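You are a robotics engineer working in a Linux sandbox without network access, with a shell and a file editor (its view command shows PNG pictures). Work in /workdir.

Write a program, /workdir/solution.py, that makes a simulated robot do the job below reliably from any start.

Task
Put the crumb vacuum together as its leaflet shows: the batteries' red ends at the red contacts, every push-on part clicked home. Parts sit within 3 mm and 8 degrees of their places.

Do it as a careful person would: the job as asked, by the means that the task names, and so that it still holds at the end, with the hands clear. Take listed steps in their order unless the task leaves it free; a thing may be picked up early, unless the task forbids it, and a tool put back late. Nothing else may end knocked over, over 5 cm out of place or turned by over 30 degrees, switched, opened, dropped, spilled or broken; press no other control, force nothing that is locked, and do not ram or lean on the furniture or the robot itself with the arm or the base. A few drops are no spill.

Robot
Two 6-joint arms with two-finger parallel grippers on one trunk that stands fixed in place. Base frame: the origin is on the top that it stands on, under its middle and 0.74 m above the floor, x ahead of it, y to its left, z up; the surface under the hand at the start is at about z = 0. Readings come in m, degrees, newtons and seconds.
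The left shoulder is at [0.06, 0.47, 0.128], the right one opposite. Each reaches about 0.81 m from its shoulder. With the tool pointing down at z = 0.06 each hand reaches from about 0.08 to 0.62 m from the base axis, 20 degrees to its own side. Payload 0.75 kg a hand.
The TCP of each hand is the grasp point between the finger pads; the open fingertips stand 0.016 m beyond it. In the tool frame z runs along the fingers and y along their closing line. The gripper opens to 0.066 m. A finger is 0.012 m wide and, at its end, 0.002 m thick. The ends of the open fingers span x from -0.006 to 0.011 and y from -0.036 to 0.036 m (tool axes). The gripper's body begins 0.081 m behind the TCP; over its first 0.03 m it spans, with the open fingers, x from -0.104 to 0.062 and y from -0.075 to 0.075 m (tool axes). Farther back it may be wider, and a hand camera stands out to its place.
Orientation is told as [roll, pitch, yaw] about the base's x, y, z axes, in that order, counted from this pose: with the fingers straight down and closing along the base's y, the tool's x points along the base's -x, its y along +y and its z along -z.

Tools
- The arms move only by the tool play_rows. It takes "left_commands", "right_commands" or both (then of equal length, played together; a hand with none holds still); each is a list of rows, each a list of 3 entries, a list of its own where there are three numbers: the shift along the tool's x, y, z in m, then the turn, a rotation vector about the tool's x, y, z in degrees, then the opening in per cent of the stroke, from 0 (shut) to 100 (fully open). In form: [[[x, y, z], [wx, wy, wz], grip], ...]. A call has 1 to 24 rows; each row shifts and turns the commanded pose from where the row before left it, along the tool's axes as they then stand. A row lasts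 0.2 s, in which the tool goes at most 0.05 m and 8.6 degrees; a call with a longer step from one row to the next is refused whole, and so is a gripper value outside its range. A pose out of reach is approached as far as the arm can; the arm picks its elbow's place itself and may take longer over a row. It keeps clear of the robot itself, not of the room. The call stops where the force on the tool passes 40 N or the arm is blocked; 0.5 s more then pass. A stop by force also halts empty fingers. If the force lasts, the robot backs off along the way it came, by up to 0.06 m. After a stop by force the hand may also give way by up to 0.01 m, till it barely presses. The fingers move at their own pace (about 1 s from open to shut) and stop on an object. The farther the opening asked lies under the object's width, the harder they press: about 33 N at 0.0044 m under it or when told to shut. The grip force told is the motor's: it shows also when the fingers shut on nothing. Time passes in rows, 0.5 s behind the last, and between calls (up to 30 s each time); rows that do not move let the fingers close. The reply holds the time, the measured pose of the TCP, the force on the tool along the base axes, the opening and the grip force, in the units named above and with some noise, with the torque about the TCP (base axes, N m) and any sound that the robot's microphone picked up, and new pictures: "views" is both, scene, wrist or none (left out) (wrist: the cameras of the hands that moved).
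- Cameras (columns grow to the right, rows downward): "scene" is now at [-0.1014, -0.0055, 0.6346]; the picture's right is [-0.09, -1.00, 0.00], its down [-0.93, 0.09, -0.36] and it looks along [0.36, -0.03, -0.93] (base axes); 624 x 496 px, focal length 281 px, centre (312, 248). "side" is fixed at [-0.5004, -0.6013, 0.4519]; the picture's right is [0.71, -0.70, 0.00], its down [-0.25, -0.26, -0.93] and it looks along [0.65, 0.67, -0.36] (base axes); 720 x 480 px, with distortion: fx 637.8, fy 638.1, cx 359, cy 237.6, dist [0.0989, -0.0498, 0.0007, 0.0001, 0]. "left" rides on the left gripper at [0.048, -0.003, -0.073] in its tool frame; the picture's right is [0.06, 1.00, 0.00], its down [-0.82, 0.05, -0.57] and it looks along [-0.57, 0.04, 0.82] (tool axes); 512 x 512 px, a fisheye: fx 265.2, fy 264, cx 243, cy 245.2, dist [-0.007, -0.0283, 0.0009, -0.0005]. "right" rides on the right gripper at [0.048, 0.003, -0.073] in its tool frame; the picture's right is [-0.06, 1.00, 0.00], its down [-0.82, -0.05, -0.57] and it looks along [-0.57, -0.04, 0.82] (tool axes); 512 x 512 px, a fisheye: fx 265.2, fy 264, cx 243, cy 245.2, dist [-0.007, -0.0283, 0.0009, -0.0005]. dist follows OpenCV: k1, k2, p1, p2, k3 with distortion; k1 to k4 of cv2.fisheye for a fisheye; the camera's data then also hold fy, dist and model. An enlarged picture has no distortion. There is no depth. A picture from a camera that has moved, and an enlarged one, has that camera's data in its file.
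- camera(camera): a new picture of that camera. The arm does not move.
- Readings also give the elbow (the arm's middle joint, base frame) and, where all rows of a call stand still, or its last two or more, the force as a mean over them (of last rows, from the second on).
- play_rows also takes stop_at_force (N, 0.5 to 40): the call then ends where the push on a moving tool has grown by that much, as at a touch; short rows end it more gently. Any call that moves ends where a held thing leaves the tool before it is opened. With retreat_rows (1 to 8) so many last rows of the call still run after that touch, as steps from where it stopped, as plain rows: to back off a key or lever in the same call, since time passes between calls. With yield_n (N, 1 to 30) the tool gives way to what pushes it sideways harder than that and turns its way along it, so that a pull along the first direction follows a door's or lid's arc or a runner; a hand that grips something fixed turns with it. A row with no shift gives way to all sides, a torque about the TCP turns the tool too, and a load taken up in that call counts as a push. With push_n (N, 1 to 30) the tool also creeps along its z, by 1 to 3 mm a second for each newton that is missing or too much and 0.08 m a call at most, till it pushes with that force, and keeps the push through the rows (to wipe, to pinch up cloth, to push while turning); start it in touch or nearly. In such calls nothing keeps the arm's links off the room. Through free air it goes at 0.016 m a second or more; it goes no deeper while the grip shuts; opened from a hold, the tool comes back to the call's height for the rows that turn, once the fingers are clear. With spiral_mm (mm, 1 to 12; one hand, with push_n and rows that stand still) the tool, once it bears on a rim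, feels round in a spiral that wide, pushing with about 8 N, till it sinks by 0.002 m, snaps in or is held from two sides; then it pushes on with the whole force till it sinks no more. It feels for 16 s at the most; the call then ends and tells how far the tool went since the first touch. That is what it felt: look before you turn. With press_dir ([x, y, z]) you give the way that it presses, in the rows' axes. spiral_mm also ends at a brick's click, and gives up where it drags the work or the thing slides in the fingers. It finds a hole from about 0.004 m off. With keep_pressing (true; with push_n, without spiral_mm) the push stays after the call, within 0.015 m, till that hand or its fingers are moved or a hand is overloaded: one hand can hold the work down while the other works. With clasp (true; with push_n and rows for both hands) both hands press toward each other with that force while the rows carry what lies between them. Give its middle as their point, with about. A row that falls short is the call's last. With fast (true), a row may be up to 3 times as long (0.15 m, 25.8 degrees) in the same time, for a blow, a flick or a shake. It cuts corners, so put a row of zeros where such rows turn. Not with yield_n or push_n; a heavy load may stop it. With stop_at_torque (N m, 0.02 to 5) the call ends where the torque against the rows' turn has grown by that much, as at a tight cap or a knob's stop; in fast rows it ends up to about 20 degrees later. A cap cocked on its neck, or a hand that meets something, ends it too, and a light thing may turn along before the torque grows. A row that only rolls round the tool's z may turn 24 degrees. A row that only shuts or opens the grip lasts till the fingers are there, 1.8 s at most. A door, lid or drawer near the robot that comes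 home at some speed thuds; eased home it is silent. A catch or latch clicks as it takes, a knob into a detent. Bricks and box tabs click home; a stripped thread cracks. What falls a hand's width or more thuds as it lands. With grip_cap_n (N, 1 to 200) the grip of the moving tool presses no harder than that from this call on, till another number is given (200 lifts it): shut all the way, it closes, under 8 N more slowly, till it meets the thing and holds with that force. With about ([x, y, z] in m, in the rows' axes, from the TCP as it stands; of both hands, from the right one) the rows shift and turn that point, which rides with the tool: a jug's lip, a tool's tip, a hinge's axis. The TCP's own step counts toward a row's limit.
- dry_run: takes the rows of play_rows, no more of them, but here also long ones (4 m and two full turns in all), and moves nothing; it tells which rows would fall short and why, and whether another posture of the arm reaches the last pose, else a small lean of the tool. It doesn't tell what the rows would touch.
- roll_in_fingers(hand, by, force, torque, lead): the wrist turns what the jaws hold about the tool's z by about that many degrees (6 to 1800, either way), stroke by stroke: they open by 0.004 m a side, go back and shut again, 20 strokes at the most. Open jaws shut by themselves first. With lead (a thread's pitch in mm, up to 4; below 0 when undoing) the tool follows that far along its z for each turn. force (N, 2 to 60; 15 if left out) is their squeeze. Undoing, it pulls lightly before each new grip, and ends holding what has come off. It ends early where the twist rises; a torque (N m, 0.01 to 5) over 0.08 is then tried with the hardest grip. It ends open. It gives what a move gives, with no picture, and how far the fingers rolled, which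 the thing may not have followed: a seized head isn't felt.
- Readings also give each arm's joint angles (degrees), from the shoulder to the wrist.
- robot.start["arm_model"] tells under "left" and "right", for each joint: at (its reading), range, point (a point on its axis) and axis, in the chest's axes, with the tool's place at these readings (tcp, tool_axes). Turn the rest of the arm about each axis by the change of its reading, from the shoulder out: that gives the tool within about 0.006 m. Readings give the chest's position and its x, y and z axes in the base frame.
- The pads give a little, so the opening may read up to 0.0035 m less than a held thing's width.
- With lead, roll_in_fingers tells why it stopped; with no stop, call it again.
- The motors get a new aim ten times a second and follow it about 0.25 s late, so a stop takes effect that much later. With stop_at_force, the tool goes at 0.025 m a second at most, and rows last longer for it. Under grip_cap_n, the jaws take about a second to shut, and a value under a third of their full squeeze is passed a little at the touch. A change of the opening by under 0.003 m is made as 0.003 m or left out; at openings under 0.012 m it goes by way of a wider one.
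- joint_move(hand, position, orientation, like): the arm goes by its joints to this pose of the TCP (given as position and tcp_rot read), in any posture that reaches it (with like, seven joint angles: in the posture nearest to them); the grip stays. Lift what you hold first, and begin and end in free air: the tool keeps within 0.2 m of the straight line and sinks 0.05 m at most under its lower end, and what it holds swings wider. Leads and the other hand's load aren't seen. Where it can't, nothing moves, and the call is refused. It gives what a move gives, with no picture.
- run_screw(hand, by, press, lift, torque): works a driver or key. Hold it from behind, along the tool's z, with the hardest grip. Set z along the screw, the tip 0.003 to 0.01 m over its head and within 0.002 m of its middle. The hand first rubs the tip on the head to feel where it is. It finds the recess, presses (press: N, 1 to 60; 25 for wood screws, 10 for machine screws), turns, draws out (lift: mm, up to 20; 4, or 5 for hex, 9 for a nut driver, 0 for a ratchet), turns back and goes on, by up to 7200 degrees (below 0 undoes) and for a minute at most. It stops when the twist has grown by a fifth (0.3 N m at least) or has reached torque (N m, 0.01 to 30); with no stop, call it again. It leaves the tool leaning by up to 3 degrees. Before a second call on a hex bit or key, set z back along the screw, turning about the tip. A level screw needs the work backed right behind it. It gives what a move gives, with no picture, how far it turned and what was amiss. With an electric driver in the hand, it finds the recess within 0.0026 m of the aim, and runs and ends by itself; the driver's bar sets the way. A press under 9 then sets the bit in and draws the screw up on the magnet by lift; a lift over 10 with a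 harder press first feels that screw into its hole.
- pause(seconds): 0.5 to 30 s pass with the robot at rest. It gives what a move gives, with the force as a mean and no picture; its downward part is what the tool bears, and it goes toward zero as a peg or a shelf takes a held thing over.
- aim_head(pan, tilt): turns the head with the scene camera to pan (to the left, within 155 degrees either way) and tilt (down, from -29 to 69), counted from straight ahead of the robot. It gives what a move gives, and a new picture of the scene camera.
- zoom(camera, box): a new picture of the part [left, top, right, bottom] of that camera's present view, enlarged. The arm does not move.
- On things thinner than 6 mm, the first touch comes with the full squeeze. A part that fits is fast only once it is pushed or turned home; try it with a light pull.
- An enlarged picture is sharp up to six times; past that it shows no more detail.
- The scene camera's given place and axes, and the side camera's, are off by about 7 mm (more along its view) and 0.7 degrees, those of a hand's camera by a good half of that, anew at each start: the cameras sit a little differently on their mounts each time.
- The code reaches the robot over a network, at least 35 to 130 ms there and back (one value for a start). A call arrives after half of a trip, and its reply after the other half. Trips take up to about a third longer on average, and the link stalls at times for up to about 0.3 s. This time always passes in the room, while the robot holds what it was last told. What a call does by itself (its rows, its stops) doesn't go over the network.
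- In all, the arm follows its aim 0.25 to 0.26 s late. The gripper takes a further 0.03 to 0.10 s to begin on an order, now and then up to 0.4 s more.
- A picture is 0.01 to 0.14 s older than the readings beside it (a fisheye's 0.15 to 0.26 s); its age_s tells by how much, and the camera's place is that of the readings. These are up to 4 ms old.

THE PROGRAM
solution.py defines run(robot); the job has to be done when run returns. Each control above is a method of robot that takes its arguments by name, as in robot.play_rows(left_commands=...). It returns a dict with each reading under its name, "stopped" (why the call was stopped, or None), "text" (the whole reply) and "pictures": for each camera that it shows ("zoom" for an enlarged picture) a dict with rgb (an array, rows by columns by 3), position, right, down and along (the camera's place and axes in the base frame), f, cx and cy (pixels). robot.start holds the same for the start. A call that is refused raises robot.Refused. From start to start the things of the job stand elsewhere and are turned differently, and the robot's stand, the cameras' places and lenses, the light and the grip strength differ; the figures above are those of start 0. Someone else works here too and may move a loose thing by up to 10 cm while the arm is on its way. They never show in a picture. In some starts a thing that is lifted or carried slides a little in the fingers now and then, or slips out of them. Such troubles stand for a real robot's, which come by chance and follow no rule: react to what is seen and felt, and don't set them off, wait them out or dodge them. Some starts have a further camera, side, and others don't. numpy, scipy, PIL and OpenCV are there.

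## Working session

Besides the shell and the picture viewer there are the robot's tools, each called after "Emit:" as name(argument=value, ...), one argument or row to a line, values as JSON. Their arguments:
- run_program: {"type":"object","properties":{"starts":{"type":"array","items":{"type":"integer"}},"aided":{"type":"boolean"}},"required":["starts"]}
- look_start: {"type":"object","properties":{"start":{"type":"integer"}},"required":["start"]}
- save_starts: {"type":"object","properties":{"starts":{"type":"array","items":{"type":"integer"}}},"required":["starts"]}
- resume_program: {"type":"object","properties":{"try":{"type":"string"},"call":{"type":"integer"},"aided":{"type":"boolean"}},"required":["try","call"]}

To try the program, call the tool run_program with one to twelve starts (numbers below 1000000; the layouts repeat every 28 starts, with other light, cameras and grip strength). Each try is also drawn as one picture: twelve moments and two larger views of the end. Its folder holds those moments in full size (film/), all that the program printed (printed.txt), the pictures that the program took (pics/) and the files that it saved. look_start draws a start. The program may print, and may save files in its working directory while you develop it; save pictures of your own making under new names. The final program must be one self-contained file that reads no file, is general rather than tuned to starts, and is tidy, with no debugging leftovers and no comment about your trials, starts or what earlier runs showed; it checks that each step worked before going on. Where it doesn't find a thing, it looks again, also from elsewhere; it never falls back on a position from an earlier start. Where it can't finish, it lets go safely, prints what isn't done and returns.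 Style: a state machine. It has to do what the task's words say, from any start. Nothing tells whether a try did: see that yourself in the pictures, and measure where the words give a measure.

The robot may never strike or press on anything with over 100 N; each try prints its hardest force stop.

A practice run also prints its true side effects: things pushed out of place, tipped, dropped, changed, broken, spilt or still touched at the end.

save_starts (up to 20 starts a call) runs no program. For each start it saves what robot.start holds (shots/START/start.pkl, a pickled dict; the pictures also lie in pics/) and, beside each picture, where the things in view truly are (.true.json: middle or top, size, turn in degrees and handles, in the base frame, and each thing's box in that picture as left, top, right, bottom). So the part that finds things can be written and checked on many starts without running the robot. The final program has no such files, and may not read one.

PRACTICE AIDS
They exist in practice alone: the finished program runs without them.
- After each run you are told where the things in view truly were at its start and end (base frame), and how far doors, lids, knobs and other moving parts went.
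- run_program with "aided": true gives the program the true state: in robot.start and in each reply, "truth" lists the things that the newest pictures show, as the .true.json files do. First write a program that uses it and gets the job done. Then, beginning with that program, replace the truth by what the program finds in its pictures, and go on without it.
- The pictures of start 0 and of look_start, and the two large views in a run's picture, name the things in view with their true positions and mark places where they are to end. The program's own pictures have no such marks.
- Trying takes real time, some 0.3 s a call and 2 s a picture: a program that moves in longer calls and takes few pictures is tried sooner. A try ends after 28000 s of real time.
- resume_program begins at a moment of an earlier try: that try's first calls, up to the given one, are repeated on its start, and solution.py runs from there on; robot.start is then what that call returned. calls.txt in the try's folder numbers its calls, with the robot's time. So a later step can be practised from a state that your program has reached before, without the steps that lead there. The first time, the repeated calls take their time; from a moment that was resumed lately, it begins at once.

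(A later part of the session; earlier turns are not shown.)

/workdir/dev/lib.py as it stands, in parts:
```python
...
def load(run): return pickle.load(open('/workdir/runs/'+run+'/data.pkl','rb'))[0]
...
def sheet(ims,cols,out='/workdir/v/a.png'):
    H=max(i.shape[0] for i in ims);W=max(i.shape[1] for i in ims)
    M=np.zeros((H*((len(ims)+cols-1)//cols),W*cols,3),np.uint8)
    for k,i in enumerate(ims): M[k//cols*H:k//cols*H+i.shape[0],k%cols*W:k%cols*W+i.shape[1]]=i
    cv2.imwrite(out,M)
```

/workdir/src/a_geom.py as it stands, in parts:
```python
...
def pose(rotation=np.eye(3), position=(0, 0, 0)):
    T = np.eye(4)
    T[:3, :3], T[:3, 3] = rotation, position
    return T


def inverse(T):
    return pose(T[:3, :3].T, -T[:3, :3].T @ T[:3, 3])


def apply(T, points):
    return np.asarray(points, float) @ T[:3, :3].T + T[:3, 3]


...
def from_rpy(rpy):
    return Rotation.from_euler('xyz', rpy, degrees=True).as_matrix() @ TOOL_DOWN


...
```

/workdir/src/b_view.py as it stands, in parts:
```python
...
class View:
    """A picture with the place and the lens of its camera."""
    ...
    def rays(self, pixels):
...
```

```bash
cat /tmp/bash_jobs.1000/e0ce36225eb1/stdout /tmp/bash_jobs.1000/e0ce36225eb1/stderr | cut -c1-220
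```

```text
325
006_start0 l joint      25 med [0.35 0.75 0.65 0.47 0.3 ] dq [ 0.6  1.1 -0.7 -3.4  1.   1.1] cam [-2.8 -0.3  1.8 -0.3  0.1  0.1] 
006_start0 l joint+sag  25 med [0.3  0.36 0.42 0.5  0.32] dq [ 0.8  3.   0.2 -3.7  1.1  1.4] cam [-1.9  1.2  0.6  0.  -0.1 -0. ] [ 0.  -1.5 -1.3 -1.2  0.3  0. ]
006_start0 l joint+tool 25 med [0.35 0.75 0.65 0.48 0.29] dq [ 0.6  1.1 -0.7 -3.4  1.   0.5] cam [-2.6  0.1  1.8 -0.  -0.  -0. ] [-0.3 -0.3 -0.6  0.   0.   0. ]
006_start0 r joint      8 med [0.2  0.07 0.26 0.44 0.11] dq [-0.8 -0.1 -0.4  1.   1.5  1.4] cam [-3.7  2.9  2.   0.1  0.2  0.2] 
006_start0 r joint+sag  8 med [0.2  0.15 0.22 0.38 0.11] dq [-0.7 -0.2 -0.3  1.   1.6  1.4] cam [-3.5  2.9  2.7  0.1  0.2  0.2] [-0.   0.  -0.3  1.2  0.4 -0. ]
006_start0 r joint+tool 8 med [0.2  0.09 0.24 0.44 0.11] dq [-0.8 -0.1 -0.4  0.9  1.5  0.7] cam [-3.3  2.7  2.  -0.1 -0.1  0. ] [-0.4  0.1  0.7  0.   0.  -0. ]
006_start13 l joint      32 med [0.26 0.54 1.03 0.27 0.23] dq [-0.7 -0.3  0.2  1.1  0.2  2. ] cam [ 1.9  1.8 -3.7  0.   0.4  0.1] 
006_start13 l joint+sag  32 med [0.24 0.45 0.92 0.35 0.24] dq [-0.7  0.1 -0.   1.1  0.5  2.1] cam [ 2.3  1.5 -3.   0.1  0.2  0.1] [-0.  -0.3  0.   1.3  0.3 -0. ]
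006_start13 l joint+tool 32 med [0.26 0.55 1.04 0.25 0.24] dq [-0.7 -0.3  0.2  1.1  0.2  0.9] cam [ 2.3  1.7 -3.7 -0.   0.1 -0. ] [-0.3  0.1 -1.2 -0.   0.   0. ]
006_start13 r joint      14 med [0.18 0.24 0.34 0.24 0.24] dq [ 0.5 -0.1 -0.1 -0.4 -0.6 -3.4] cam [-0.1 -0.4  6.8  0.5 -0.1 -0.1] 
006_start13 r joint+sag  14 med [0.17 0.16 0.15 0.22 0.24] dq [ 0.5  0.6 -1.  -0.3 -0.5 -3.5] cam [-1.3 -0.   6.5  0.4  0.1  0. ] [-0.  -0.4  0.8  0.1 -2.8  0. ]
006_start13 r joint+tool 14 med [0.18 0.24 0.33 0.24 0.25] dq [ 0.5 -0.2 -0.  -0.4 -0.6 -1.6] cam [-0.2 -1.   6.8  0.   0.  -0. ] [ 0.1  0.5 -1.8  0.   0.   0. ]
007_start0 l joint      47 med [0.18 0.29 0.37 0.21 0.38] dq [ 1.   1.  -0.3 -4.1  0.5  1.6] cam [-2.2  2.4 -0.2  0.5 -0.  -0. ] 
007_start0 l joint+sag  47 med [0.21 0.28 0.32 0.21 0.37] dq [ 1.   2.3 -0.  -4.   0.7  1.6] cam [-2.1  2.4 -0.4  0.5 -0.1 -0.1] [-0.  -0.6 -0.7 -0.1  1.  -0. ]
007_start0 l joint+tool 47 med [0.17 0.29 0.4  0.21 0.37] dq [ 1.   1.  -0.3 -4.1  0.5  0.5] cam [-2.2  1.6 -0.2 -0.  -0.  -0. ] [ 0.1  0.6 -1.1 -0.   0.   0. ]
007_start0 r joint      35 med [0.21 0.16 0.22 0.17 0.17] dq [-0.8 -0.1 -0.6  1.2  1.9  0.9] cam [-3.7  3.   1.7 -0.2  0.3  0.3] 
007_start0 r joint+sag  35 med [0.21 0.14 0.19 0.16 0.15] dq [-0.8 -0.2  0.3  1.3  2.1  1. ] cam [-3.7  2.3  2.6 -0.2  0.3  0.3] [ 0.   0.1 -1.1  1.2  2.  -0. ]
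007_start0 r joint+tool 35 med [0.22 0.17 0.21 0.17 0.17] dq [-0.8 -0.  -0.7  1.2  2.   0.3] cam [-3.3  3.2  1.6 -0.1 -0.1  0. ] [-0.5 -0.2  0.7 -0.  -0.   0. ]
007_start1 l joint      33 med [0.19 0.84 0.77 0.12 0.76] dq [-0.1 -0.6  0.6  0.9 -0.7  3.8] cam [ 2.8  4.8  1.5 -0.2 -0.  -0.1] 
007_start1 l joint+sag  33 med [0.29 0.77 0.65 0.14 0.78] dq [-0.1  0.2  1.3  0.8 -0.1  3.8] cam [ 2.9  2.1  5.5 -0.2 -0.1 -0.2] [-0.  -0.7 -1.1  4.7  0.1  0. ]
007_start1 l joint+tool 33 med [0.19 0.85 0.78 0.14 0.76] dq [-0.1 -0.6  0.5  0.9 -0.6  1.7] cam [ 2.7  5.   1.5 -0.1  0.1 -0. ] [ 0.2 -0.2 -2.1 -0.   0.  -0. ]
007_start1 r joint      29 med [0.53 0.72 0.98 0.4  0.56] dq [ 1.4  0.3 -0.5 -2.2  0.4 -1.8] cam [ 2.8  2.3 -2.7 -0.1  0.3  0.1] 
007_start1 r joint+sag  29 med [0.33 0.73 0.77 0.41 0.67] dq [ 1.   1.  -0.6 -2.   0.2 -2.2] cam [ 0.4  0.2 -5.8 -0.2  0.  -0. ] [ 0.  -0.2 -0.5 -0.7  0.8 -0. ]
007_start1 r joint+tool 29 med [0.43 1.2  0.82 0.46 0.67] dq [ 1.1  0.2 -0.2 -1.8  0.3 -1.1] cam [ 3.7  1.5 -4.7 -0.   0.1 -0. ] [-0.2 -0.5 -1.1  0.   0.   0. ]
007_start2 l joint      50 med [0.14 0.27 0.33 0.12 0.2 ] dq [ 0.6  0.4 -0.7 -2.2  0.6  2.2] cam [-0.2  0.  -0.9  0.4 -0.1 -0.1] 
007_start2 l joint+sag  50 med [0.14 0.25 0.25 0.12 0.2 ] dq [ 0.5  1.4 -1.  -2.2  0.6  2.2] cam [-0.2  0.2 -1.3  0.4 -0.1 -0.1] [-0.  -0.6  0.3 -0.5 -0.2  0. ]
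007_start2 l joint+tool 50 med [0.15 0.27 0.33 0.11 0.2 ] dq [ 0.6  0.4 -0.7 -2.3  0.6  1.6] cam [-0.3 -0.6 -0.9  0.  -0.  -0. ] [ 0.2  0.4 -0.6 -0.  -0.   0. ]
007_start2 r joint      52 med [0.66 0.74 0.71 0.31 0.43] dq [ 1.8  0.1 -0.2 -3.5 -1.8  1. ] cam [-3.1  1.4 -3.8  0.1 -0.2 -0.1] 
007_start2 r joint+sag  52 med [0.64 0.71 0.72 0.3  0.46] dq [ 1.9  0.4  1.6 -3.6 -1.7  1. ] cam [-3.1  1.4 -3.6  0.2 -0.2 -0.1] [-0.  -0.2 -2.  -0.1  4.1  0. ]
007_start2 r joint+tool 52 med [0.66 0.73 0.71 0.32 0.43] dq [ 1.8  0.1 -0.2 -3.6 -1.8  0.8] cam [-3.2  1.2 -3.8 -0.  -0.1 -0. ] [ 0.1  0.2  0.2  0.   0.  -0. ]

real	5m2.749s
user	5m6.860s
sys	0m11.195s

real	6m16.198s
user	6m15.107s
sys	0m0.194s
```

```bash
cd /workdir; cat > dev/t6.py <<'E'
exec(open('/workdir/dev/lib.py').read())
D=load('007_start1')
def H(p):
    rd=p['reading']; s=p['side']; return pose(from_rpy(rd[s+'_tcp_rot']),rd[s+'_position'])
def tri(items):
    A=np.zeros((3,3)); b=np.zeros(3)
    for i,px,sg in items:
        p=D[i]; v=View(p); Hi=inverse(H(p)); w=p['reading'][p['side']+'_gripper_width']
        o=apply(Hi,v.eye); d=Hi[:3,:3]@v.rays(np.array(px)*512/520.)
        o=o-np.array([0,sg*w/2,0]); M=np.eye(3)-np.outer(d,d); A+=M; b+=M@o
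    return (np.linalg.solve(A,b)*1e3).round(1)
print([D[i]['reading']['left_gripper_width'] for i in range(10)])
print('tipA L',tri([(1,(58,126),-1),(5,(153,132),-1)]),'R',tri([(1,(428,149),1),(5,(337,143),1)]))
print('tipB L',tri([(1,(67,177),-1),(5,(156,183),-1)]),'R',tri([(1,(415,198),1),(5,(329,192),1)]))
print('far L',tri([(0,(93,400),-1),(4,(144,412),-1)]),'R',tri([(0,(374,410),1),(4,(320,420),1)]))
print('hole L',tri([(0,(134,218),-1),(4,(178,217),-1)]),'R',tri([(0,(345,229),1),(4,(301,223),1)]))
print('outer L',tri([(0,(40,225),-1),(4,(92,231),-1)]),'R',tri([(0,(462,247),1),(4,(402,240),1)]))
for i in (0,46): print(inverse(H(D[i]))@View(D[i]).T)
ims=[cv2.resize((255*(D[i]['rgb'][150:450,:260,::-1]/255.)**0.5).astype(np.uint8),None,fx=2.5,fy=2.5,interpolation=cv2.INTER_CUBIC) for i in (0,4)]
sheet(ims,2)
E
python3 dev/t6.py
```

```text
[0.0661, 0.0661, 0.0499, 0.0499, 0.0331, 0.0331, 0.0171, 0.0171, 0.0, 0.0]
tipA L [14.6 -2.  16.4] R [13.5 -2.6 18.6]
tipB L [ 4.7 -2.  17. ] R [ 3.7 -2.7 18.6]
far L [-22.4  -9.7 -50.6] R [-20.8   4.  -51. ]
hole L [ 5.  -7.   5.4] R [4.4 1.7 6.3]
outer L [ 22.1 -16.7 -30.5] R [ 28.5   7.6 -39.9]
[[ 0.0589 -0.8161 -0.5748  0.0487]
 [ 0.9983  0.0485  0.0334 -0.003 ]
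 [ 0.0006 -0.5758  0.8176 -0.0731]
 [ 0.      0.      0.      1.    ]]
[[-0.0595 -0.8168 -0.5738  0.0472]
 [ 0.9982 -0.048  -0.0352  0.002 ]
 [ 0.0012 -0.5748  0.8183 -0.073 ]
 [ 0.      0.      0.      1.    ]]
```

View /workdir/v/a.png

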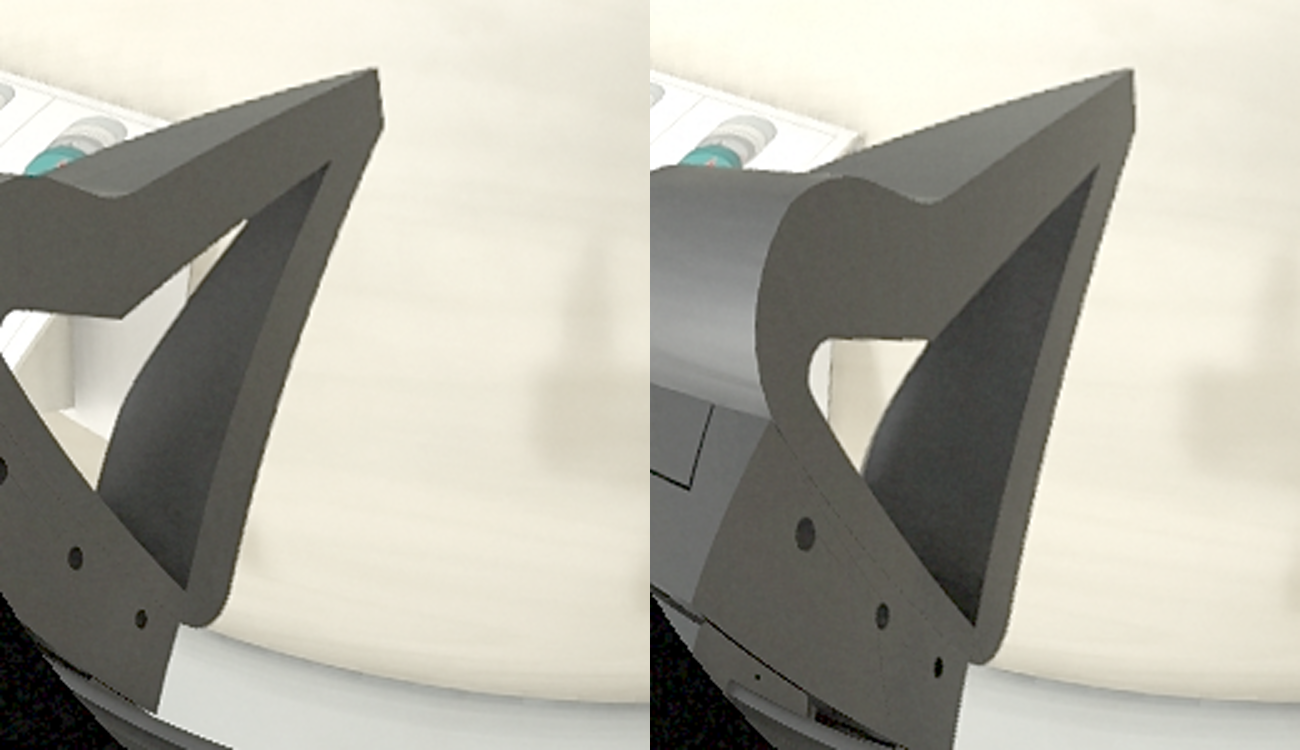

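```bash
cd /workdir && ls -la . src dev runs shots | head -150 && wc -l src/*.py dev/*.py
```

```text
.:
total 68
drwxr-xr-x  9 agent agent 4096 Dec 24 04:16 .
drwxr-xr-x 22 root  root  4096 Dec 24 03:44 ..
drwxr-xr-x  2 agent agent 4096 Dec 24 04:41 dev
-rw-r--r--  1 agent agent  593 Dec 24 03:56 grid.py
-rw-r--r--  1 agent agent  440 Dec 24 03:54 mont.py
-rw-r--r--  1 agent agent  539 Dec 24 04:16 moved.py
drwxr-xr-x  2 agent agent 4096 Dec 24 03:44 pics
drwxr-xr-x  9 agent agent 4096 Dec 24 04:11 runs
drwxr-xr-x 40 agent agent 4096 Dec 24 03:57 shots
-rw-r--r--  1 agent agent  774 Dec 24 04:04 show.py
-rw-r--r--  1 agent agent 4763 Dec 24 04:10 solution.py
drwxr-xr-x  2 agent agent 4096 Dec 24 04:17 src
drwxr-xr-x  3 agent agent 4096 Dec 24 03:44 start0
-rw-r--r--  1 agent agent  707 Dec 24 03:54 tt.py
-rw-r--r--  1 agent agent  888 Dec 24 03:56 tt2.py
drwxr-xr-x  2 agent agent 4096 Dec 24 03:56 v

dev:
total 444
drwxr-xr-x 2 agent agent   4096 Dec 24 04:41 .
drwxr-xr-x 9 agent agent   4096 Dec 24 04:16 ..
-rw-r--r-- 1 agent agent   3037 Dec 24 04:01 base.py
-rw-r--r-- 1 agent agent   3403 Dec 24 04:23 bundle.py
-rw-r--r-- 1 agent agent   1339 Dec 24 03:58 e1.py
-rw-r--r-- 1 agent agent   1522 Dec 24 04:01 e2.py
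-rw-r--r-- 1 agent agent   1726 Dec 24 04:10 e3.py
-rw-r--r-- 1 agent agent   2348 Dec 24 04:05 hough.py
-rw-r--r-- 1 agent agent 358745 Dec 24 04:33 kin.pkl
-rw-r--r-- 1 agent agent   1674 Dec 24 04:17 lib.py
-rw-r--r-- 1 agent agent  13591 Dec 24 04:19 poses.pkl
-rw-r--r-- 1 agent agent  12662 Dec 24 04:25 poses2.pkl
-rw-r--r-- 1 agent agent   1355 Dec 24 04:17 t1.py
-rw-r--r-- 1 agent agent   1890 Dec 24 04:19 t2.py
-rw-r--r-- 1 agent agent    895 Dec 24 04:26 t3.py
-rw-r--r-- 1 agent agent   1115 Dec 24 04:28 t4.py
-rw-r--r-- 1 agent agent   1948 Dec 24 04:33 t5.py
-rw-r--r-- 1 agent agent   1299 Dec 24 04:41 t6.py

runs:
total 36
drwxr-xr-x 9 agent agent 4096 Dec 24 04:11 .
drwxr-xr-x 9 agent agent 4096 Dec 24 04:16 ..
drwxr-xr-x 4 agent agent 4096 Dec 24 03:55 003_start0
drwxr-xr-x 4 agent agent 4096 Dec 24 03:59 005_start0
drwxr-xr-x 4 agent agent 4096 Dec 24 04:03 006_start0
drwxr-xr-x 4 agent agent 4096 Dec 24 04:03 006_start13
drwxr-xr-x 4 agent agent 4096 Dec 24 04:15 007_start0
drwxr-xr-x 4 agent agent 4096 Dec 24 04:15 007_start1
drwxr-xr-x 4 agent agent 4096 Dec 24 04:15 007_start2

shots:
total 160
drwxr-xr-x 40 agent agent 4096 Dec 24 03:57 .
drwxr-xr-x  9 agent agent 4096 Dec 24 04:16 ..
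drwxr-xr-x  3 agent agent 4096 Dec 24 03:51 0
drwxr-xr-x  3 agent agent 4096 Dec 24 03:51 1
drwxr-xr-x  3 agent agent 4096 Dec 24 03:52 10
drwxr-xr-x  3 agent agent 4096 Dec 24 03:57 1000
drwxr-xr-x  3 agent agent 4096 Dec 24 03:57 1001
drwxr-xr-x  3 agent agent 4096 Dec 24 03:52 11
drwxr-xr-x  3 agent agent 4096 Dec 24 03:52 12
drwxr-xr-x  3 agent agent 4096 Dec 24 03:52 13
drwxr-xr-x  3 agent agent 4096 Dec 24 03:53 14
drwxr-xr-x  3 agent agent 4096 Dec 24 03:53 15
drwxr-xr-x  3 agent agent 4096 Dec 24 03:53 16
drwxr-xr-x  3 agent agent 4096 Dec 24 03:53 17
drwxr-xr-x  3 agent agent 4096 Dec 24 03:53 18
drwxr-xr-x  3 agent agent 4096 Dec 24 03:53 19
drwxr-xr-x  3 agent agent 4096 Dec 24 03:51 2
drwxr-xr-x  3 agent agent 4096 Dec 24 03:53 20
drwxr-xr-x  3 agent agent 4096 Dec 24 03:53 21
drwxr-xr-x  3 agent agent 4096 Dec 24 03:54 22
drwxr-xr-x  3 agent agent 4096 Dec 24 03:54 23
drwxr-xr-x  3 agent agent 4096 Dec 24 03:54 24
drwxr-xr-x  3 agent agent 4096 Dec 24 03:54 25
drwxr-xr-x  3 agent agent 4096 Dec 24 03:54 26
drwxr-xr-x  3 agent agent 4096 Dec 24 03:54 27
drwxr-xr-x  3 agent agent 4096 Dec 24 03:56 28
drwxr-xr-x  3 agent agent 4096 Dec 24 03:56 29
drwxr-xr-x  3 agent agent 4096 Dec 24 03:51 3
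drwxr-xr-x  3 agent agent 4096 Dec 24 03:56 30
drwxr-xr-x  3 agent agent 4096 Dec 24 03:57 31
drwxr-xr-x  3 agent agent 4096 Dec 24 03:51 4
drwxr-xr-x  3 agent agent 4096 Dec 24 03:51 5
drwxr-xr-x  3 agent agent 4096 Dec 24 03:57 5000
drwxr-xr-x  3 agent agent 4096 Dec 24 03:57 56
drwxr-xr-x  3 agent agent 4096 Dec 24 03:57 57
drwxr-xr-x  3 agent agent 4096 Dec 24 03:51 6
drwxr-xr-x  3 agent agent 4096 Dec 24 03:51 7
drwxr-xr-x  3 agent agent 4096 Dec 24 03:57 77777
drwxr-xr-x  3 agent agent 4096 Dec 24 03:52 8
drwxr-xr-x  3 agent agent 4096 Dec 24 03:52 9

src:
total 32
drwxr-xr-x 2 agent agent 4096 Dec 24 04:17 .
drwxr-xr-x 9 agent agent 4096 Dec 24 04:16 ..
-rw-r--r-- 1 agent agent 2042 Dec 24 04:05 a_geom.py
-rw-r--r-- 1 agent agent 3778 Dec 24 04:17 b_view.py
-rw-r--r-- 1 agent agent 9249 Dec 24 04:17 c_model.py
-rw-r--r-- 1 agent agent 1563 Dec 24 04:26 d_parts.py
   84 src/a_geom.py
   76 src/b_view.py
  175 src/c_model.py
    9 src/d_parts.py
   54 dev/base.py
   53 dev/bundle.py
   23 dev/e1.py
   27 dev/e2.py
   33 dev/e3.py
   38 dev/hough.py
   26 dev/lib.py
   23 dev/t1.py
   24 dev/t2.py
   16 dev/t3.py
   17 dev/t4.py
   33 dev/t5.py
   20 dev/t6.py
  731 total
```

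```bash
cd /workdir && cat src/a_geom.py src/b_view.py src/c_model.py src/d_parts.py
```

```text
"""Puts the crumb vacuum together as its leaflet shows.

Parts are found by fitting edge models to camera pictures.  The head camera says
roughly where a part is; the hand cameras measure it against the fingers.  All
lengths are in metres and all poses are 4 x 4 matrices in the base frame.
"""
import cv2
import numpy as np
from scipy.spatial.transform import Rotation

MM = 0.001
UP = np.array([0.0, 0.0, 1.0])
TOOL_DOWN = np.diag([-1.0, 1.0, -1.0])


# ---------------------------------------------------------------- geometry

def unit(v):
    v = np.asarray(v, float)
    return v / np.maximum(np.linalg.norm(v, axis=-1, keepdims=True), 1e-12)


def pose(rotation=np.eye(3), position=(0, 0, 0)):
    T = np.eye(4)
    T[:3, :3], T[:3, 3] = rotation, position
    return T


def inverse(T):
    return pose(T[:3, :3].T, -T[:3, :3].T @ T[:3, 3])


def apply(T, points):
    return np.asarray(points, float) @ T[:3, :3].T + T[:3, 3]


def shift(x=0.0, y=0.0, z=0.0):
    return pose(position=(x, y, z))


def moved(T, offset):
    return pose(T[:3, :3], T[:3, 3] + offset)


def turn(axis, degrees):
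    return Rotation.from_rotvec(unit(axis) * degrees, degrees=True).as_matrix()


def turn_onto(a, b):
    """The smallest rotation that takes direction a to direction b."""
    axis = np.cross(unit(a), unit(b))
    if np.linalg.norm(axis) < 1e-9:
        return np.eye(3) if np.dot(a, b) > 0 else turn(np.cross(a, [0.6, 0.8, 0.1]), 180)
    return turn(axis, angle_between(a, b))


def angle_between(a, b):
    return np.degrees(np.arccos(np.clip(unit(a) @ unit(b), -1, 1)))


def heading(v):
    return np.degrees(np.arctan2(v[1], v[0]))


def bearing(degrees):
    return turn(UP, degrees)[:, 0]


def wrap(degrees, period=360):
    return (degrees + period / 2) % period - period / 2


def flat(v):
    return np.array([v[0], v[1], 0.0])


def from_rpy(rpy):
    return Rotation.from_euler('xyz', rpy, degrees=True).as_matrix() @ TOOL_DOWN


def to_rpy(R):
    return Rotation.from_matrix(R @ TOOL_DOWN).as_euler('xyz', degrees=True)


# ---------------------------------------------------------------- pictures

class View:
    """A picture with the place and the lens of its camera."""

    def __init__(self, picture, offset=(0, 0, 0)):
        self.rgb = picture['rgb']
        self.height, self.width = self.rgb.shape[:2]
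        axes = np.column_stack([picture['right'], picture['down'], picture['along']])
        u, _, vt = np.linalg.svd(axes)
        self.T = pose(u @ vt, np.asarray(picture['position']) + offset)
        self.f = np.array([picture['f'], picture.get('fy', picture['f'])])
        self.c = np.array([picture['cx'], picture['cy']])
        self.fisheye = picture['dist'] if picture.get('model') == 'fisheye' else None
        self.colour = cv2.GaussianBlur(self.rgb.astype(np.float32), (0, 0), 0.7)
        self.tone = np.log(self.colour + 25)
        self.grain = 1.5 * float(np.median(np.abs(np.diff(self.tone[::4].mean(2), axis=1))))
        self.hidden = np.zeros((self.height, self.width), np.uint8)
        if self.fisheye is not None:
            lit = cv2.circle(np.zeros_like(self.hidden), tuple(int(c) for c in self.c), int(self.f[0] * 0.97), 1, -1)
            self.hidden[lit == 0] = 1

    @property
    def eye(self):
        return self.T[:3, 3]

    def bend(self, theta):
        k, t2 = self.fisheye, theta * theta
        return theta * (1 + t2 * (k[0] + t2 * (k[1] + t2 * (k[2] + t2 * k[3]))))

    def project(self, points):
        p = (np.asarray(points, float) - self.eye) @ self.T[:3, :3]
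        if self.fisheye is None:
            return p[..., :2] / np.maximum(p[..., 2:], 1e-4) * self.f + self.c
        r = np.maximum(np.linalg.norm(p[..., :2], axis=-1, keepdims=True), 1e-12)
        return p[..., :2] / r * self.bend(np.minimum(np.arctan2(r, p[..., 2:]), 1.4)) * self.f + self.c

    def rays(self, pixels):
        q = (np.asarray(pixels, float) - self.c) / self.f
        z = np.ones(q.shape[:-1] + (1,))
        if self.fisheye is not None:
            r = np.maximum(np.linalg.norm(q, axis=-1, keepdims=True), 1e-12)
            theta = r
            for _ in range(8):
                theta = np.minimum(theta + r - self.bend(theta), 1.4)
            q, z = q / r * np.sin(theta), np.cos(theta)
        return unit(np.concatenate([q, z], -1)) @ self.T[:3, :3].T

    def on_plane(self, pixels, z):
        d = self.rays(pixels)
        return self.eye + d * (z - self.eye[2]) / np.minimum(d[..., 2:], -0.05)

    def pixels_per_metre(self, point):
        side = unit(np.cross(point - self.eye, self.T[:3, 1] + 0.01))
        return np.linalg.norm(self.project(point + side * MM) - self.project(point)) / MM

    def shows(self, pixels, margin=2):
        u, v = pixels[..., 0], pixels[..., 1]
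        inside = (u > margin) & (u < self.width - 1 - margin) & (v > margin) & (v < self.height - 1 - margin)
        rows = np.clip(v, 0, self.height - 1).astype(int)
        return inside & (self.hidden[rows, np.clip(u, 0, self.width - 1).astype(int)] == 0)

    def sample(self, image, pixels):
        """The image's values at pixel positions of any array shape."""
        points = np.asarray(pixels, np.float32).reshape(-1, 2)
        grid = np.resize(points, (-(-len(points) // 1024), 1024, 2))
        values = cv2.remap(image, grid, None, cv2.INTER_LINEAR, borderMode=cv2.BORDER_REPLICATE)
        return values.reshape(-1, *image.shape[2:])[:len(points)].reshape(pixels.shape[:-1] + image.shape[2:])

    def contrast(self, pixels, normals):
        """How strongly the colour changes across a line through each pixel."""
        step = self.sample(self.tone, pixels + normals * 0.75) - self.sample(self.tone, pixels - normals * 0.75)
        grey = step.mean(-1)
        return np.sqrt(grey ** 2 + 3 * ((step - grey[..., None]) ** 2).mean(-1))


# ---------------------------------------------------------------- edge models

class Shape:
    """A turned body with some blocks on it, given in millimetres.

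    outline: (radius, height) corners of the section; rings: the circular edges that show;
    sides: (radius, from, to) of the cylinders whose flanks show; blocks: (middle, half size);
    lines: (from, to) of further straight edges.
    """

    def __init__(self, outline, rings, sides=(), blocks=(), lines=()):
        corners = np.array(outline, float).reshape(-1, 2) * MM
        self.faces = np.stack([corners, np.roll(corners, -1, 0)], 1)
        self.rings = np.array(rings, float).reshape(-1, 2) * MM
        self.sides = np.array(sides, float).reshape(-1, 3) * MM
        self.blocks = np.array(blocks, float).reshape(-1, 2, 3) * MM
        self.lines = np.array(lines, float).reshape(-1, 2, 3) * MM
        self.radius, self.height = corners.max(0) if len(corners) else (0, 0)

    def edges(self, eye, spacing):
        """Points on the edges and the edges' directions there, for a camera at eye."""
        points, tangents, lines = [], [], list(self.lines)
        for r, z in self.rings:
            a = np.linspace(0, 2 * np.pi, max(12, int(2 * np.pi * r / spacing)), endpoint=False)
            points.append(np.column_stack([r * np.cos(a), r * np.sin(a), z + 0 * a]))
            tangents.append(np.column_stack([-np.sin(a), np.cos(a), 0 * a]))
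        for r, low, high in self.sides:
            if np.hypot(*eye[:2]) > 1.5 * r:
                for sign in (-1, 1):
                    out = bearing(heading(eye) + sign * np.degrees(np.arccos(r / np.hypot(*eye[:2])))) * r
                    lines.append((out + low * UP, out + high * UP))
        for a, b in lines:
            n = max(2, int(np.linalg.norm(b - a) / spacing))
            points.append(a + (np.arange(n)[:, None] + 0.5) / n * (b - a))
            tangents.append(np.tile(unit(b - a), (n, 1)))
        return np.concatenate(points), np.concatenate(tangents)

    def covers(self, points, eye, gap=1.0 * MM):
        """Which of the points this body hides from a camera at eye."""
        d = unit(eye - points)
        hit = np.zeros(len(points), bool)
        with np.errstate(all='ignore'):
            if len(self.faces):
                (r0, z0), (r1, z1) = self.faces[:, 0].T[..., None], self.faces[:, 1].T[..., None]
                pp, pd, dd = (points[:, :2] ** 2).sum(1), (points[:, :2] * d[:, :2]).sum(1), (d[:, :2] ** 2).sum(1)
                t = (z0 - points[:, 2]) / d[:, 2]
                r = np.sqrt(pp + 2 * t * pd + t * t * dd)
                hit |= ((z0 == z1) & (t > gap) & ((r - r0) * (r - r1) < 0)).any(0)
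                slope = (r1 - r0) / (z1 - z0)
                base, rate = r0 + slope * (points[:, 2] - z0), slope * d[:, 2]
                a, b, c = dd - rate ** 2, pd - base * rate, pp - base ** 2
                for sign in (-1, 1):
                    t = (-b + sign * np.sqrt(b * b - a * c)) / a
                    z = points[:, 2] + t * d[:, 2]
                    hit |= ((t > gap) & ((z - z0) * (z - z1) < 0)).any(0)
            for middle, half in self.blocks:
                ends = np.sort([(middle - half - points) / d, (middle + half - points) / d], 0)
                hit |= ends[1].min(1) > np.maximum(ends[0].max(1), 0) + gap / 2
        return hit


def visible_edges(view, bodies, T, covers=(), spacing=4.0):
    """Edge points (in the frame T) of the bodies [(shape, pose in T)] that the view can show."""
    eye = apply(inverse(T), view.eye)
    step = spacing / view.pixels_per_metre(apply(T, bodies[0][1][:3, 3]))
    points, tangents = [], []
    for shape, place in bodies:
        p, t = shape.edges(apply(inverse(place), eye), step)
        points.append(apply(place, p))
        tangents.append(t @ place[:3, :3].T)
    points, tangents = np.concatenate(points), np.concatenate(tangents)
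    seen = view.shows(view.project(apply(T, points)))
    for shape, place in list(bodies) + [(s, inverse(T) @ p) for s, p in covers]:
        back = inverse(place)
        seen[seen] = ~shape.covers(apply(back, points[seen]), apply(back, eye))
    return points[seen], tangents[seen]


def drawn(view, T, points, tangents):
    """Where edge points fall in the picture, and the edges' normals there."""
    pixels = view.project(apply(T, points))
    along = unit(view.project(apply(T, points + tangents * 0.1 * MM)) - pixels)
    return pixels, along[..., ::-1] * [1, -1]


def nearest_edges(view, pixels, normals, reach):
    """For each pixel, the way along its normal to the likeliest edge, and that edge's strength."""
    steps = np.arange(-np.ceil(reach) - 1, np.ceil(reach) + 1.1, 0.5)
    line = pixels[:, None] + steps[:, None] * normals[:, None]
    along = normals[:, None, ::-1] * [1.3, -1.3]
    c = sum(view.contrast(line + k * along, normals[:, None]) for k in (-1, 0, 1)) / 3
    left, mid, right = c[:, :-2], c[:, 1:-1], c[:, 2:]
    strength = np.tanh(np.maximum(mid - view.grain, 0) / 0.06)
    score = (mid >= left) * (mid > right) * strength * np.exp(-0.5 * (steps[1:-1] / (0.6 * reach)) ** 2)
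    rows, k = np.arange(len(pixels)), score.argmax(1)
    a, b, c = left[rows, k], mid[rows, k], right[rows, k]
    way = steps[1:-1][k] + 0.25 * np.clip((a - c) / np.minimum(a - 2 * b + c, -1e-9), -1, 1)
    return way, strength[rows, k] * (score[rows, k] > 0)


class Fit:
    """A pose found by fitting, with the share of the model's edges that the picture bears out."""

    def __init__(self, T, support, count):
        self.T, self.support, self.count = T, support, count


def fit(view, bodies, start, slack, covers=(), reaches=(6, 4, 3, 2, 2), prior=None):
    """Moves the bodies from the pose start till their edges lie on the picture's.

    slack: how far the pose may lie from prior (or start): (x, y, z) in mm along the base
    axes, then tilt and spin in degrees, across and about the body's own axis.
    """
    T, prior = start.copy(), start if prior is None else prior
    sigma = np.concatenate([np.array(slack[:3]) * MM, np.radians([slack[3], slack[3], slack[4]])]) + 1e-7
    support, points = 0.0, ()
    for reach in reaches:
        points, tangents = visible_edges(view, bodies, T, covers)
        if len(points) < 12:
            return Fit(T, 0.0, 0)
        pixels, normals = drawn(view, T, points, tangents)
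        way, strength = nearest_edges(view, pixels, normals, reach)
        goal = pixels + way[:, None] * normals
        world = apply(T, points)
        slope = np.stack([((view.project(world + e * 1e-5) - pixels) * normals).sum(1) for e in np.eye(3)], 1) / 1e-5
        J = np.hstack([slope, np.cross(points, slope @ T[:3, :3])])
        for _ in range(4):
            miss = ((goal - view.project(apply(T, points))) * normals).sum(1)
            weight = strength / (1 + (miss / (0.3 * reach)) ** 2) ** 2 / 4
            off = np.concatenate([prior[:3, 3] - T[:3, 3], Rotation.from_matrix(T[:3, :3].T @ prior[:3, :3]).as_rotvec()])
            Jw = J.T * weight
            step = np.linalg.solve(Jw @ J + np.diag(sigma ** -2), Jw @ miss + off / sigma ** 2)
            T = pose(T[:3, :3] @ Rotation.from_rotvec(step[3:]).as_matrix(), T[:3, 3] + step[:3])
        support = float(np.mean(strength * np.exp(-0.5 * (miss / 0.7) ** 2)))
    return Fit(T, support, len(points))


def sweep(view, bodies, start, offsets, covers=(), keep=3, blur=1.0):
    """The few poses, among start moved by each offset, whose edges match the picture best."""
    points, tangents = visible_edges(view, bodies, start, covers)
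    if len(points) < 12:
        return []
    chosen = np.linspace(0, len(points) - 1, min(len(points), 160)).astype(int)
    points, tangents = points[chosen], tangents[chosen]
    normals = drawn(view, start, points, tangents)[1]
    pixels = view.project(apply(start, points) + offsets[:, None])
    across, along = view.contrast(pixels, normals * blur), view.contrast(pixels, normals[:, ::-1] * [blur, -blur])
    score = (np.tanh((across - along) / 0.1) * view.shows(pixels)).mean(1)
    apart, found = 3 * blur / view.pixels_per_metre(start[:3, 3]), []
    for _ in range(keep):
        best = offsets[score.argmax()]
        found.append(moved(start, best))
        score[np.linalg.norm(offsets - best, axis=1) < apart] = -1
    return found


def disc(radius, step, axes=np.eye(3)):
    """Offsets that fill a disc in the plane of the first two axes."""
    g = np.arange(-int(radius / step), int(radius / step) + 1) * step
    x, y = np.meshgrid(g, g)
    inside = np.hypot(x, y) <= radius
    return np.column_stack([x[inside], y[inside]]) @ axes[:, :2].T


def search(view, bodies, start, radius, slack, covers=(), keep=3):
    """Finds the bodies within radius of start, across the line of sight, and fits them."""
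    sight = start[:3, 3] - view.eye
    scale = view.pixels_per_metre(start[:3, 3])
    step = max(1.5 / scale, radius / 22)
    offsets = disc(radius, step, np.eye(3) if slack[2] < slack[0] else turn_onto(UP, sight))
    starts = sweep(view, bodies, start, offsets, covers, keep, step * scale / 1.2)
    fits = [fit(view, bodies, T, slack, covers, prior=start) for T in starts]
    return max(fits, key=lambda f: f.support, default=Fit(start, 0.0, 0))


POT = Shape([(7.7,0),(49,0),(52,3),(52,34),(49,34),(49,42),(46.4,42),(45.4,41),(45.4,29),(41.8,29),(41.8,26),(48,26),(48,3),(11.1,3),(11.1,18),(7.7,18)],
    rings=[(52,34),(49,34),(49,42),(46.4,42),(45.4,41),(45.4,29),(41.8,29),(41.8,26),(11.1,18),(7.7,18)], sides=[(52,4,33)])
HOUSING = Shape([(49.3,0),(53,0),(53,32),(50.3,32),(49.3,31),(49.3,12),(15.8,12),(15.8,8.6),(49.3,8.6)],rings=[(53,32),(50.3,32),(49.3,31),(49.3,12),(53,0),(15.8,12)],sides=[(53,1,31)])
DECK = Shape([(2.8,11),(45,11),(45,0),(48.8,0),(48.8,4.9),(52.8,4.9),(52.8,7.9),(48.9,7.9),(48.9,11.9),(47.1,13.9),(15.6,13.9),(15.6,28.9),(13.7,28.9),(12.5,27.7),(12.5,13.9),(2.8,13.9)],rings=[(52.8,4.9),(52.8,7.9),(48.9,7.9),(48.9,11.9),(47.1,13.9),(15.6,28.9),(13.7,28.9),(12.5,27.7),(2.8,13.9),(15.6,13.9)])
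SHELL = Shape([(49.3,0),(52.8,0),(52.8,21.8),(20.9,37.8),(20.9,49.9),(12.9,49.9),(11.9,48.9),(11.9,37.9),(0,37.9),(0,34),(20,34),(49.3,20)],rings=[(52.8,21.8),(52.8,0),(20.9,37.8),(20.9,49.9),(12.9,49.9),(11.9,48.9),(11.9,37.9)],sides=[(52.8,1,21),(20.9,39,49)])
FILTER = Shape([(0,0),(44.7,0),(44.7,8),(39.8,8),(39.8,3.2),(0,3.2)],rings=[(44.7,8),(39.8,8),(39.8,3.2),(44.7,0)])
FAN = Shape([(2.85,0),(27.9,0),(27.9,3),(7.05,3),(7.05,17),(3.9,17),(2.85,16)],rings=[(27.9,3),(7.05,17),(3.9,17),(2.85,16),(27.9,0)])
VALVE = Shape([(11.4,0),(14.8,0),(14.8,8.8),(13.8,10),(0,10),(0,7),(11.4,7)],rings=[(14.8,8.8),(14.8,0),(13.8,10)],sides=[(14.8,1,8)])
BUTTON = Shape([(0,0),(10,0),(11.45,1.4),(11.45,18.5),(9.95,20),(0,20)],rings=[(11.45,18.5),(9.95,20),(11.45,1.4)],sides=[(11.45,2,18)])
```

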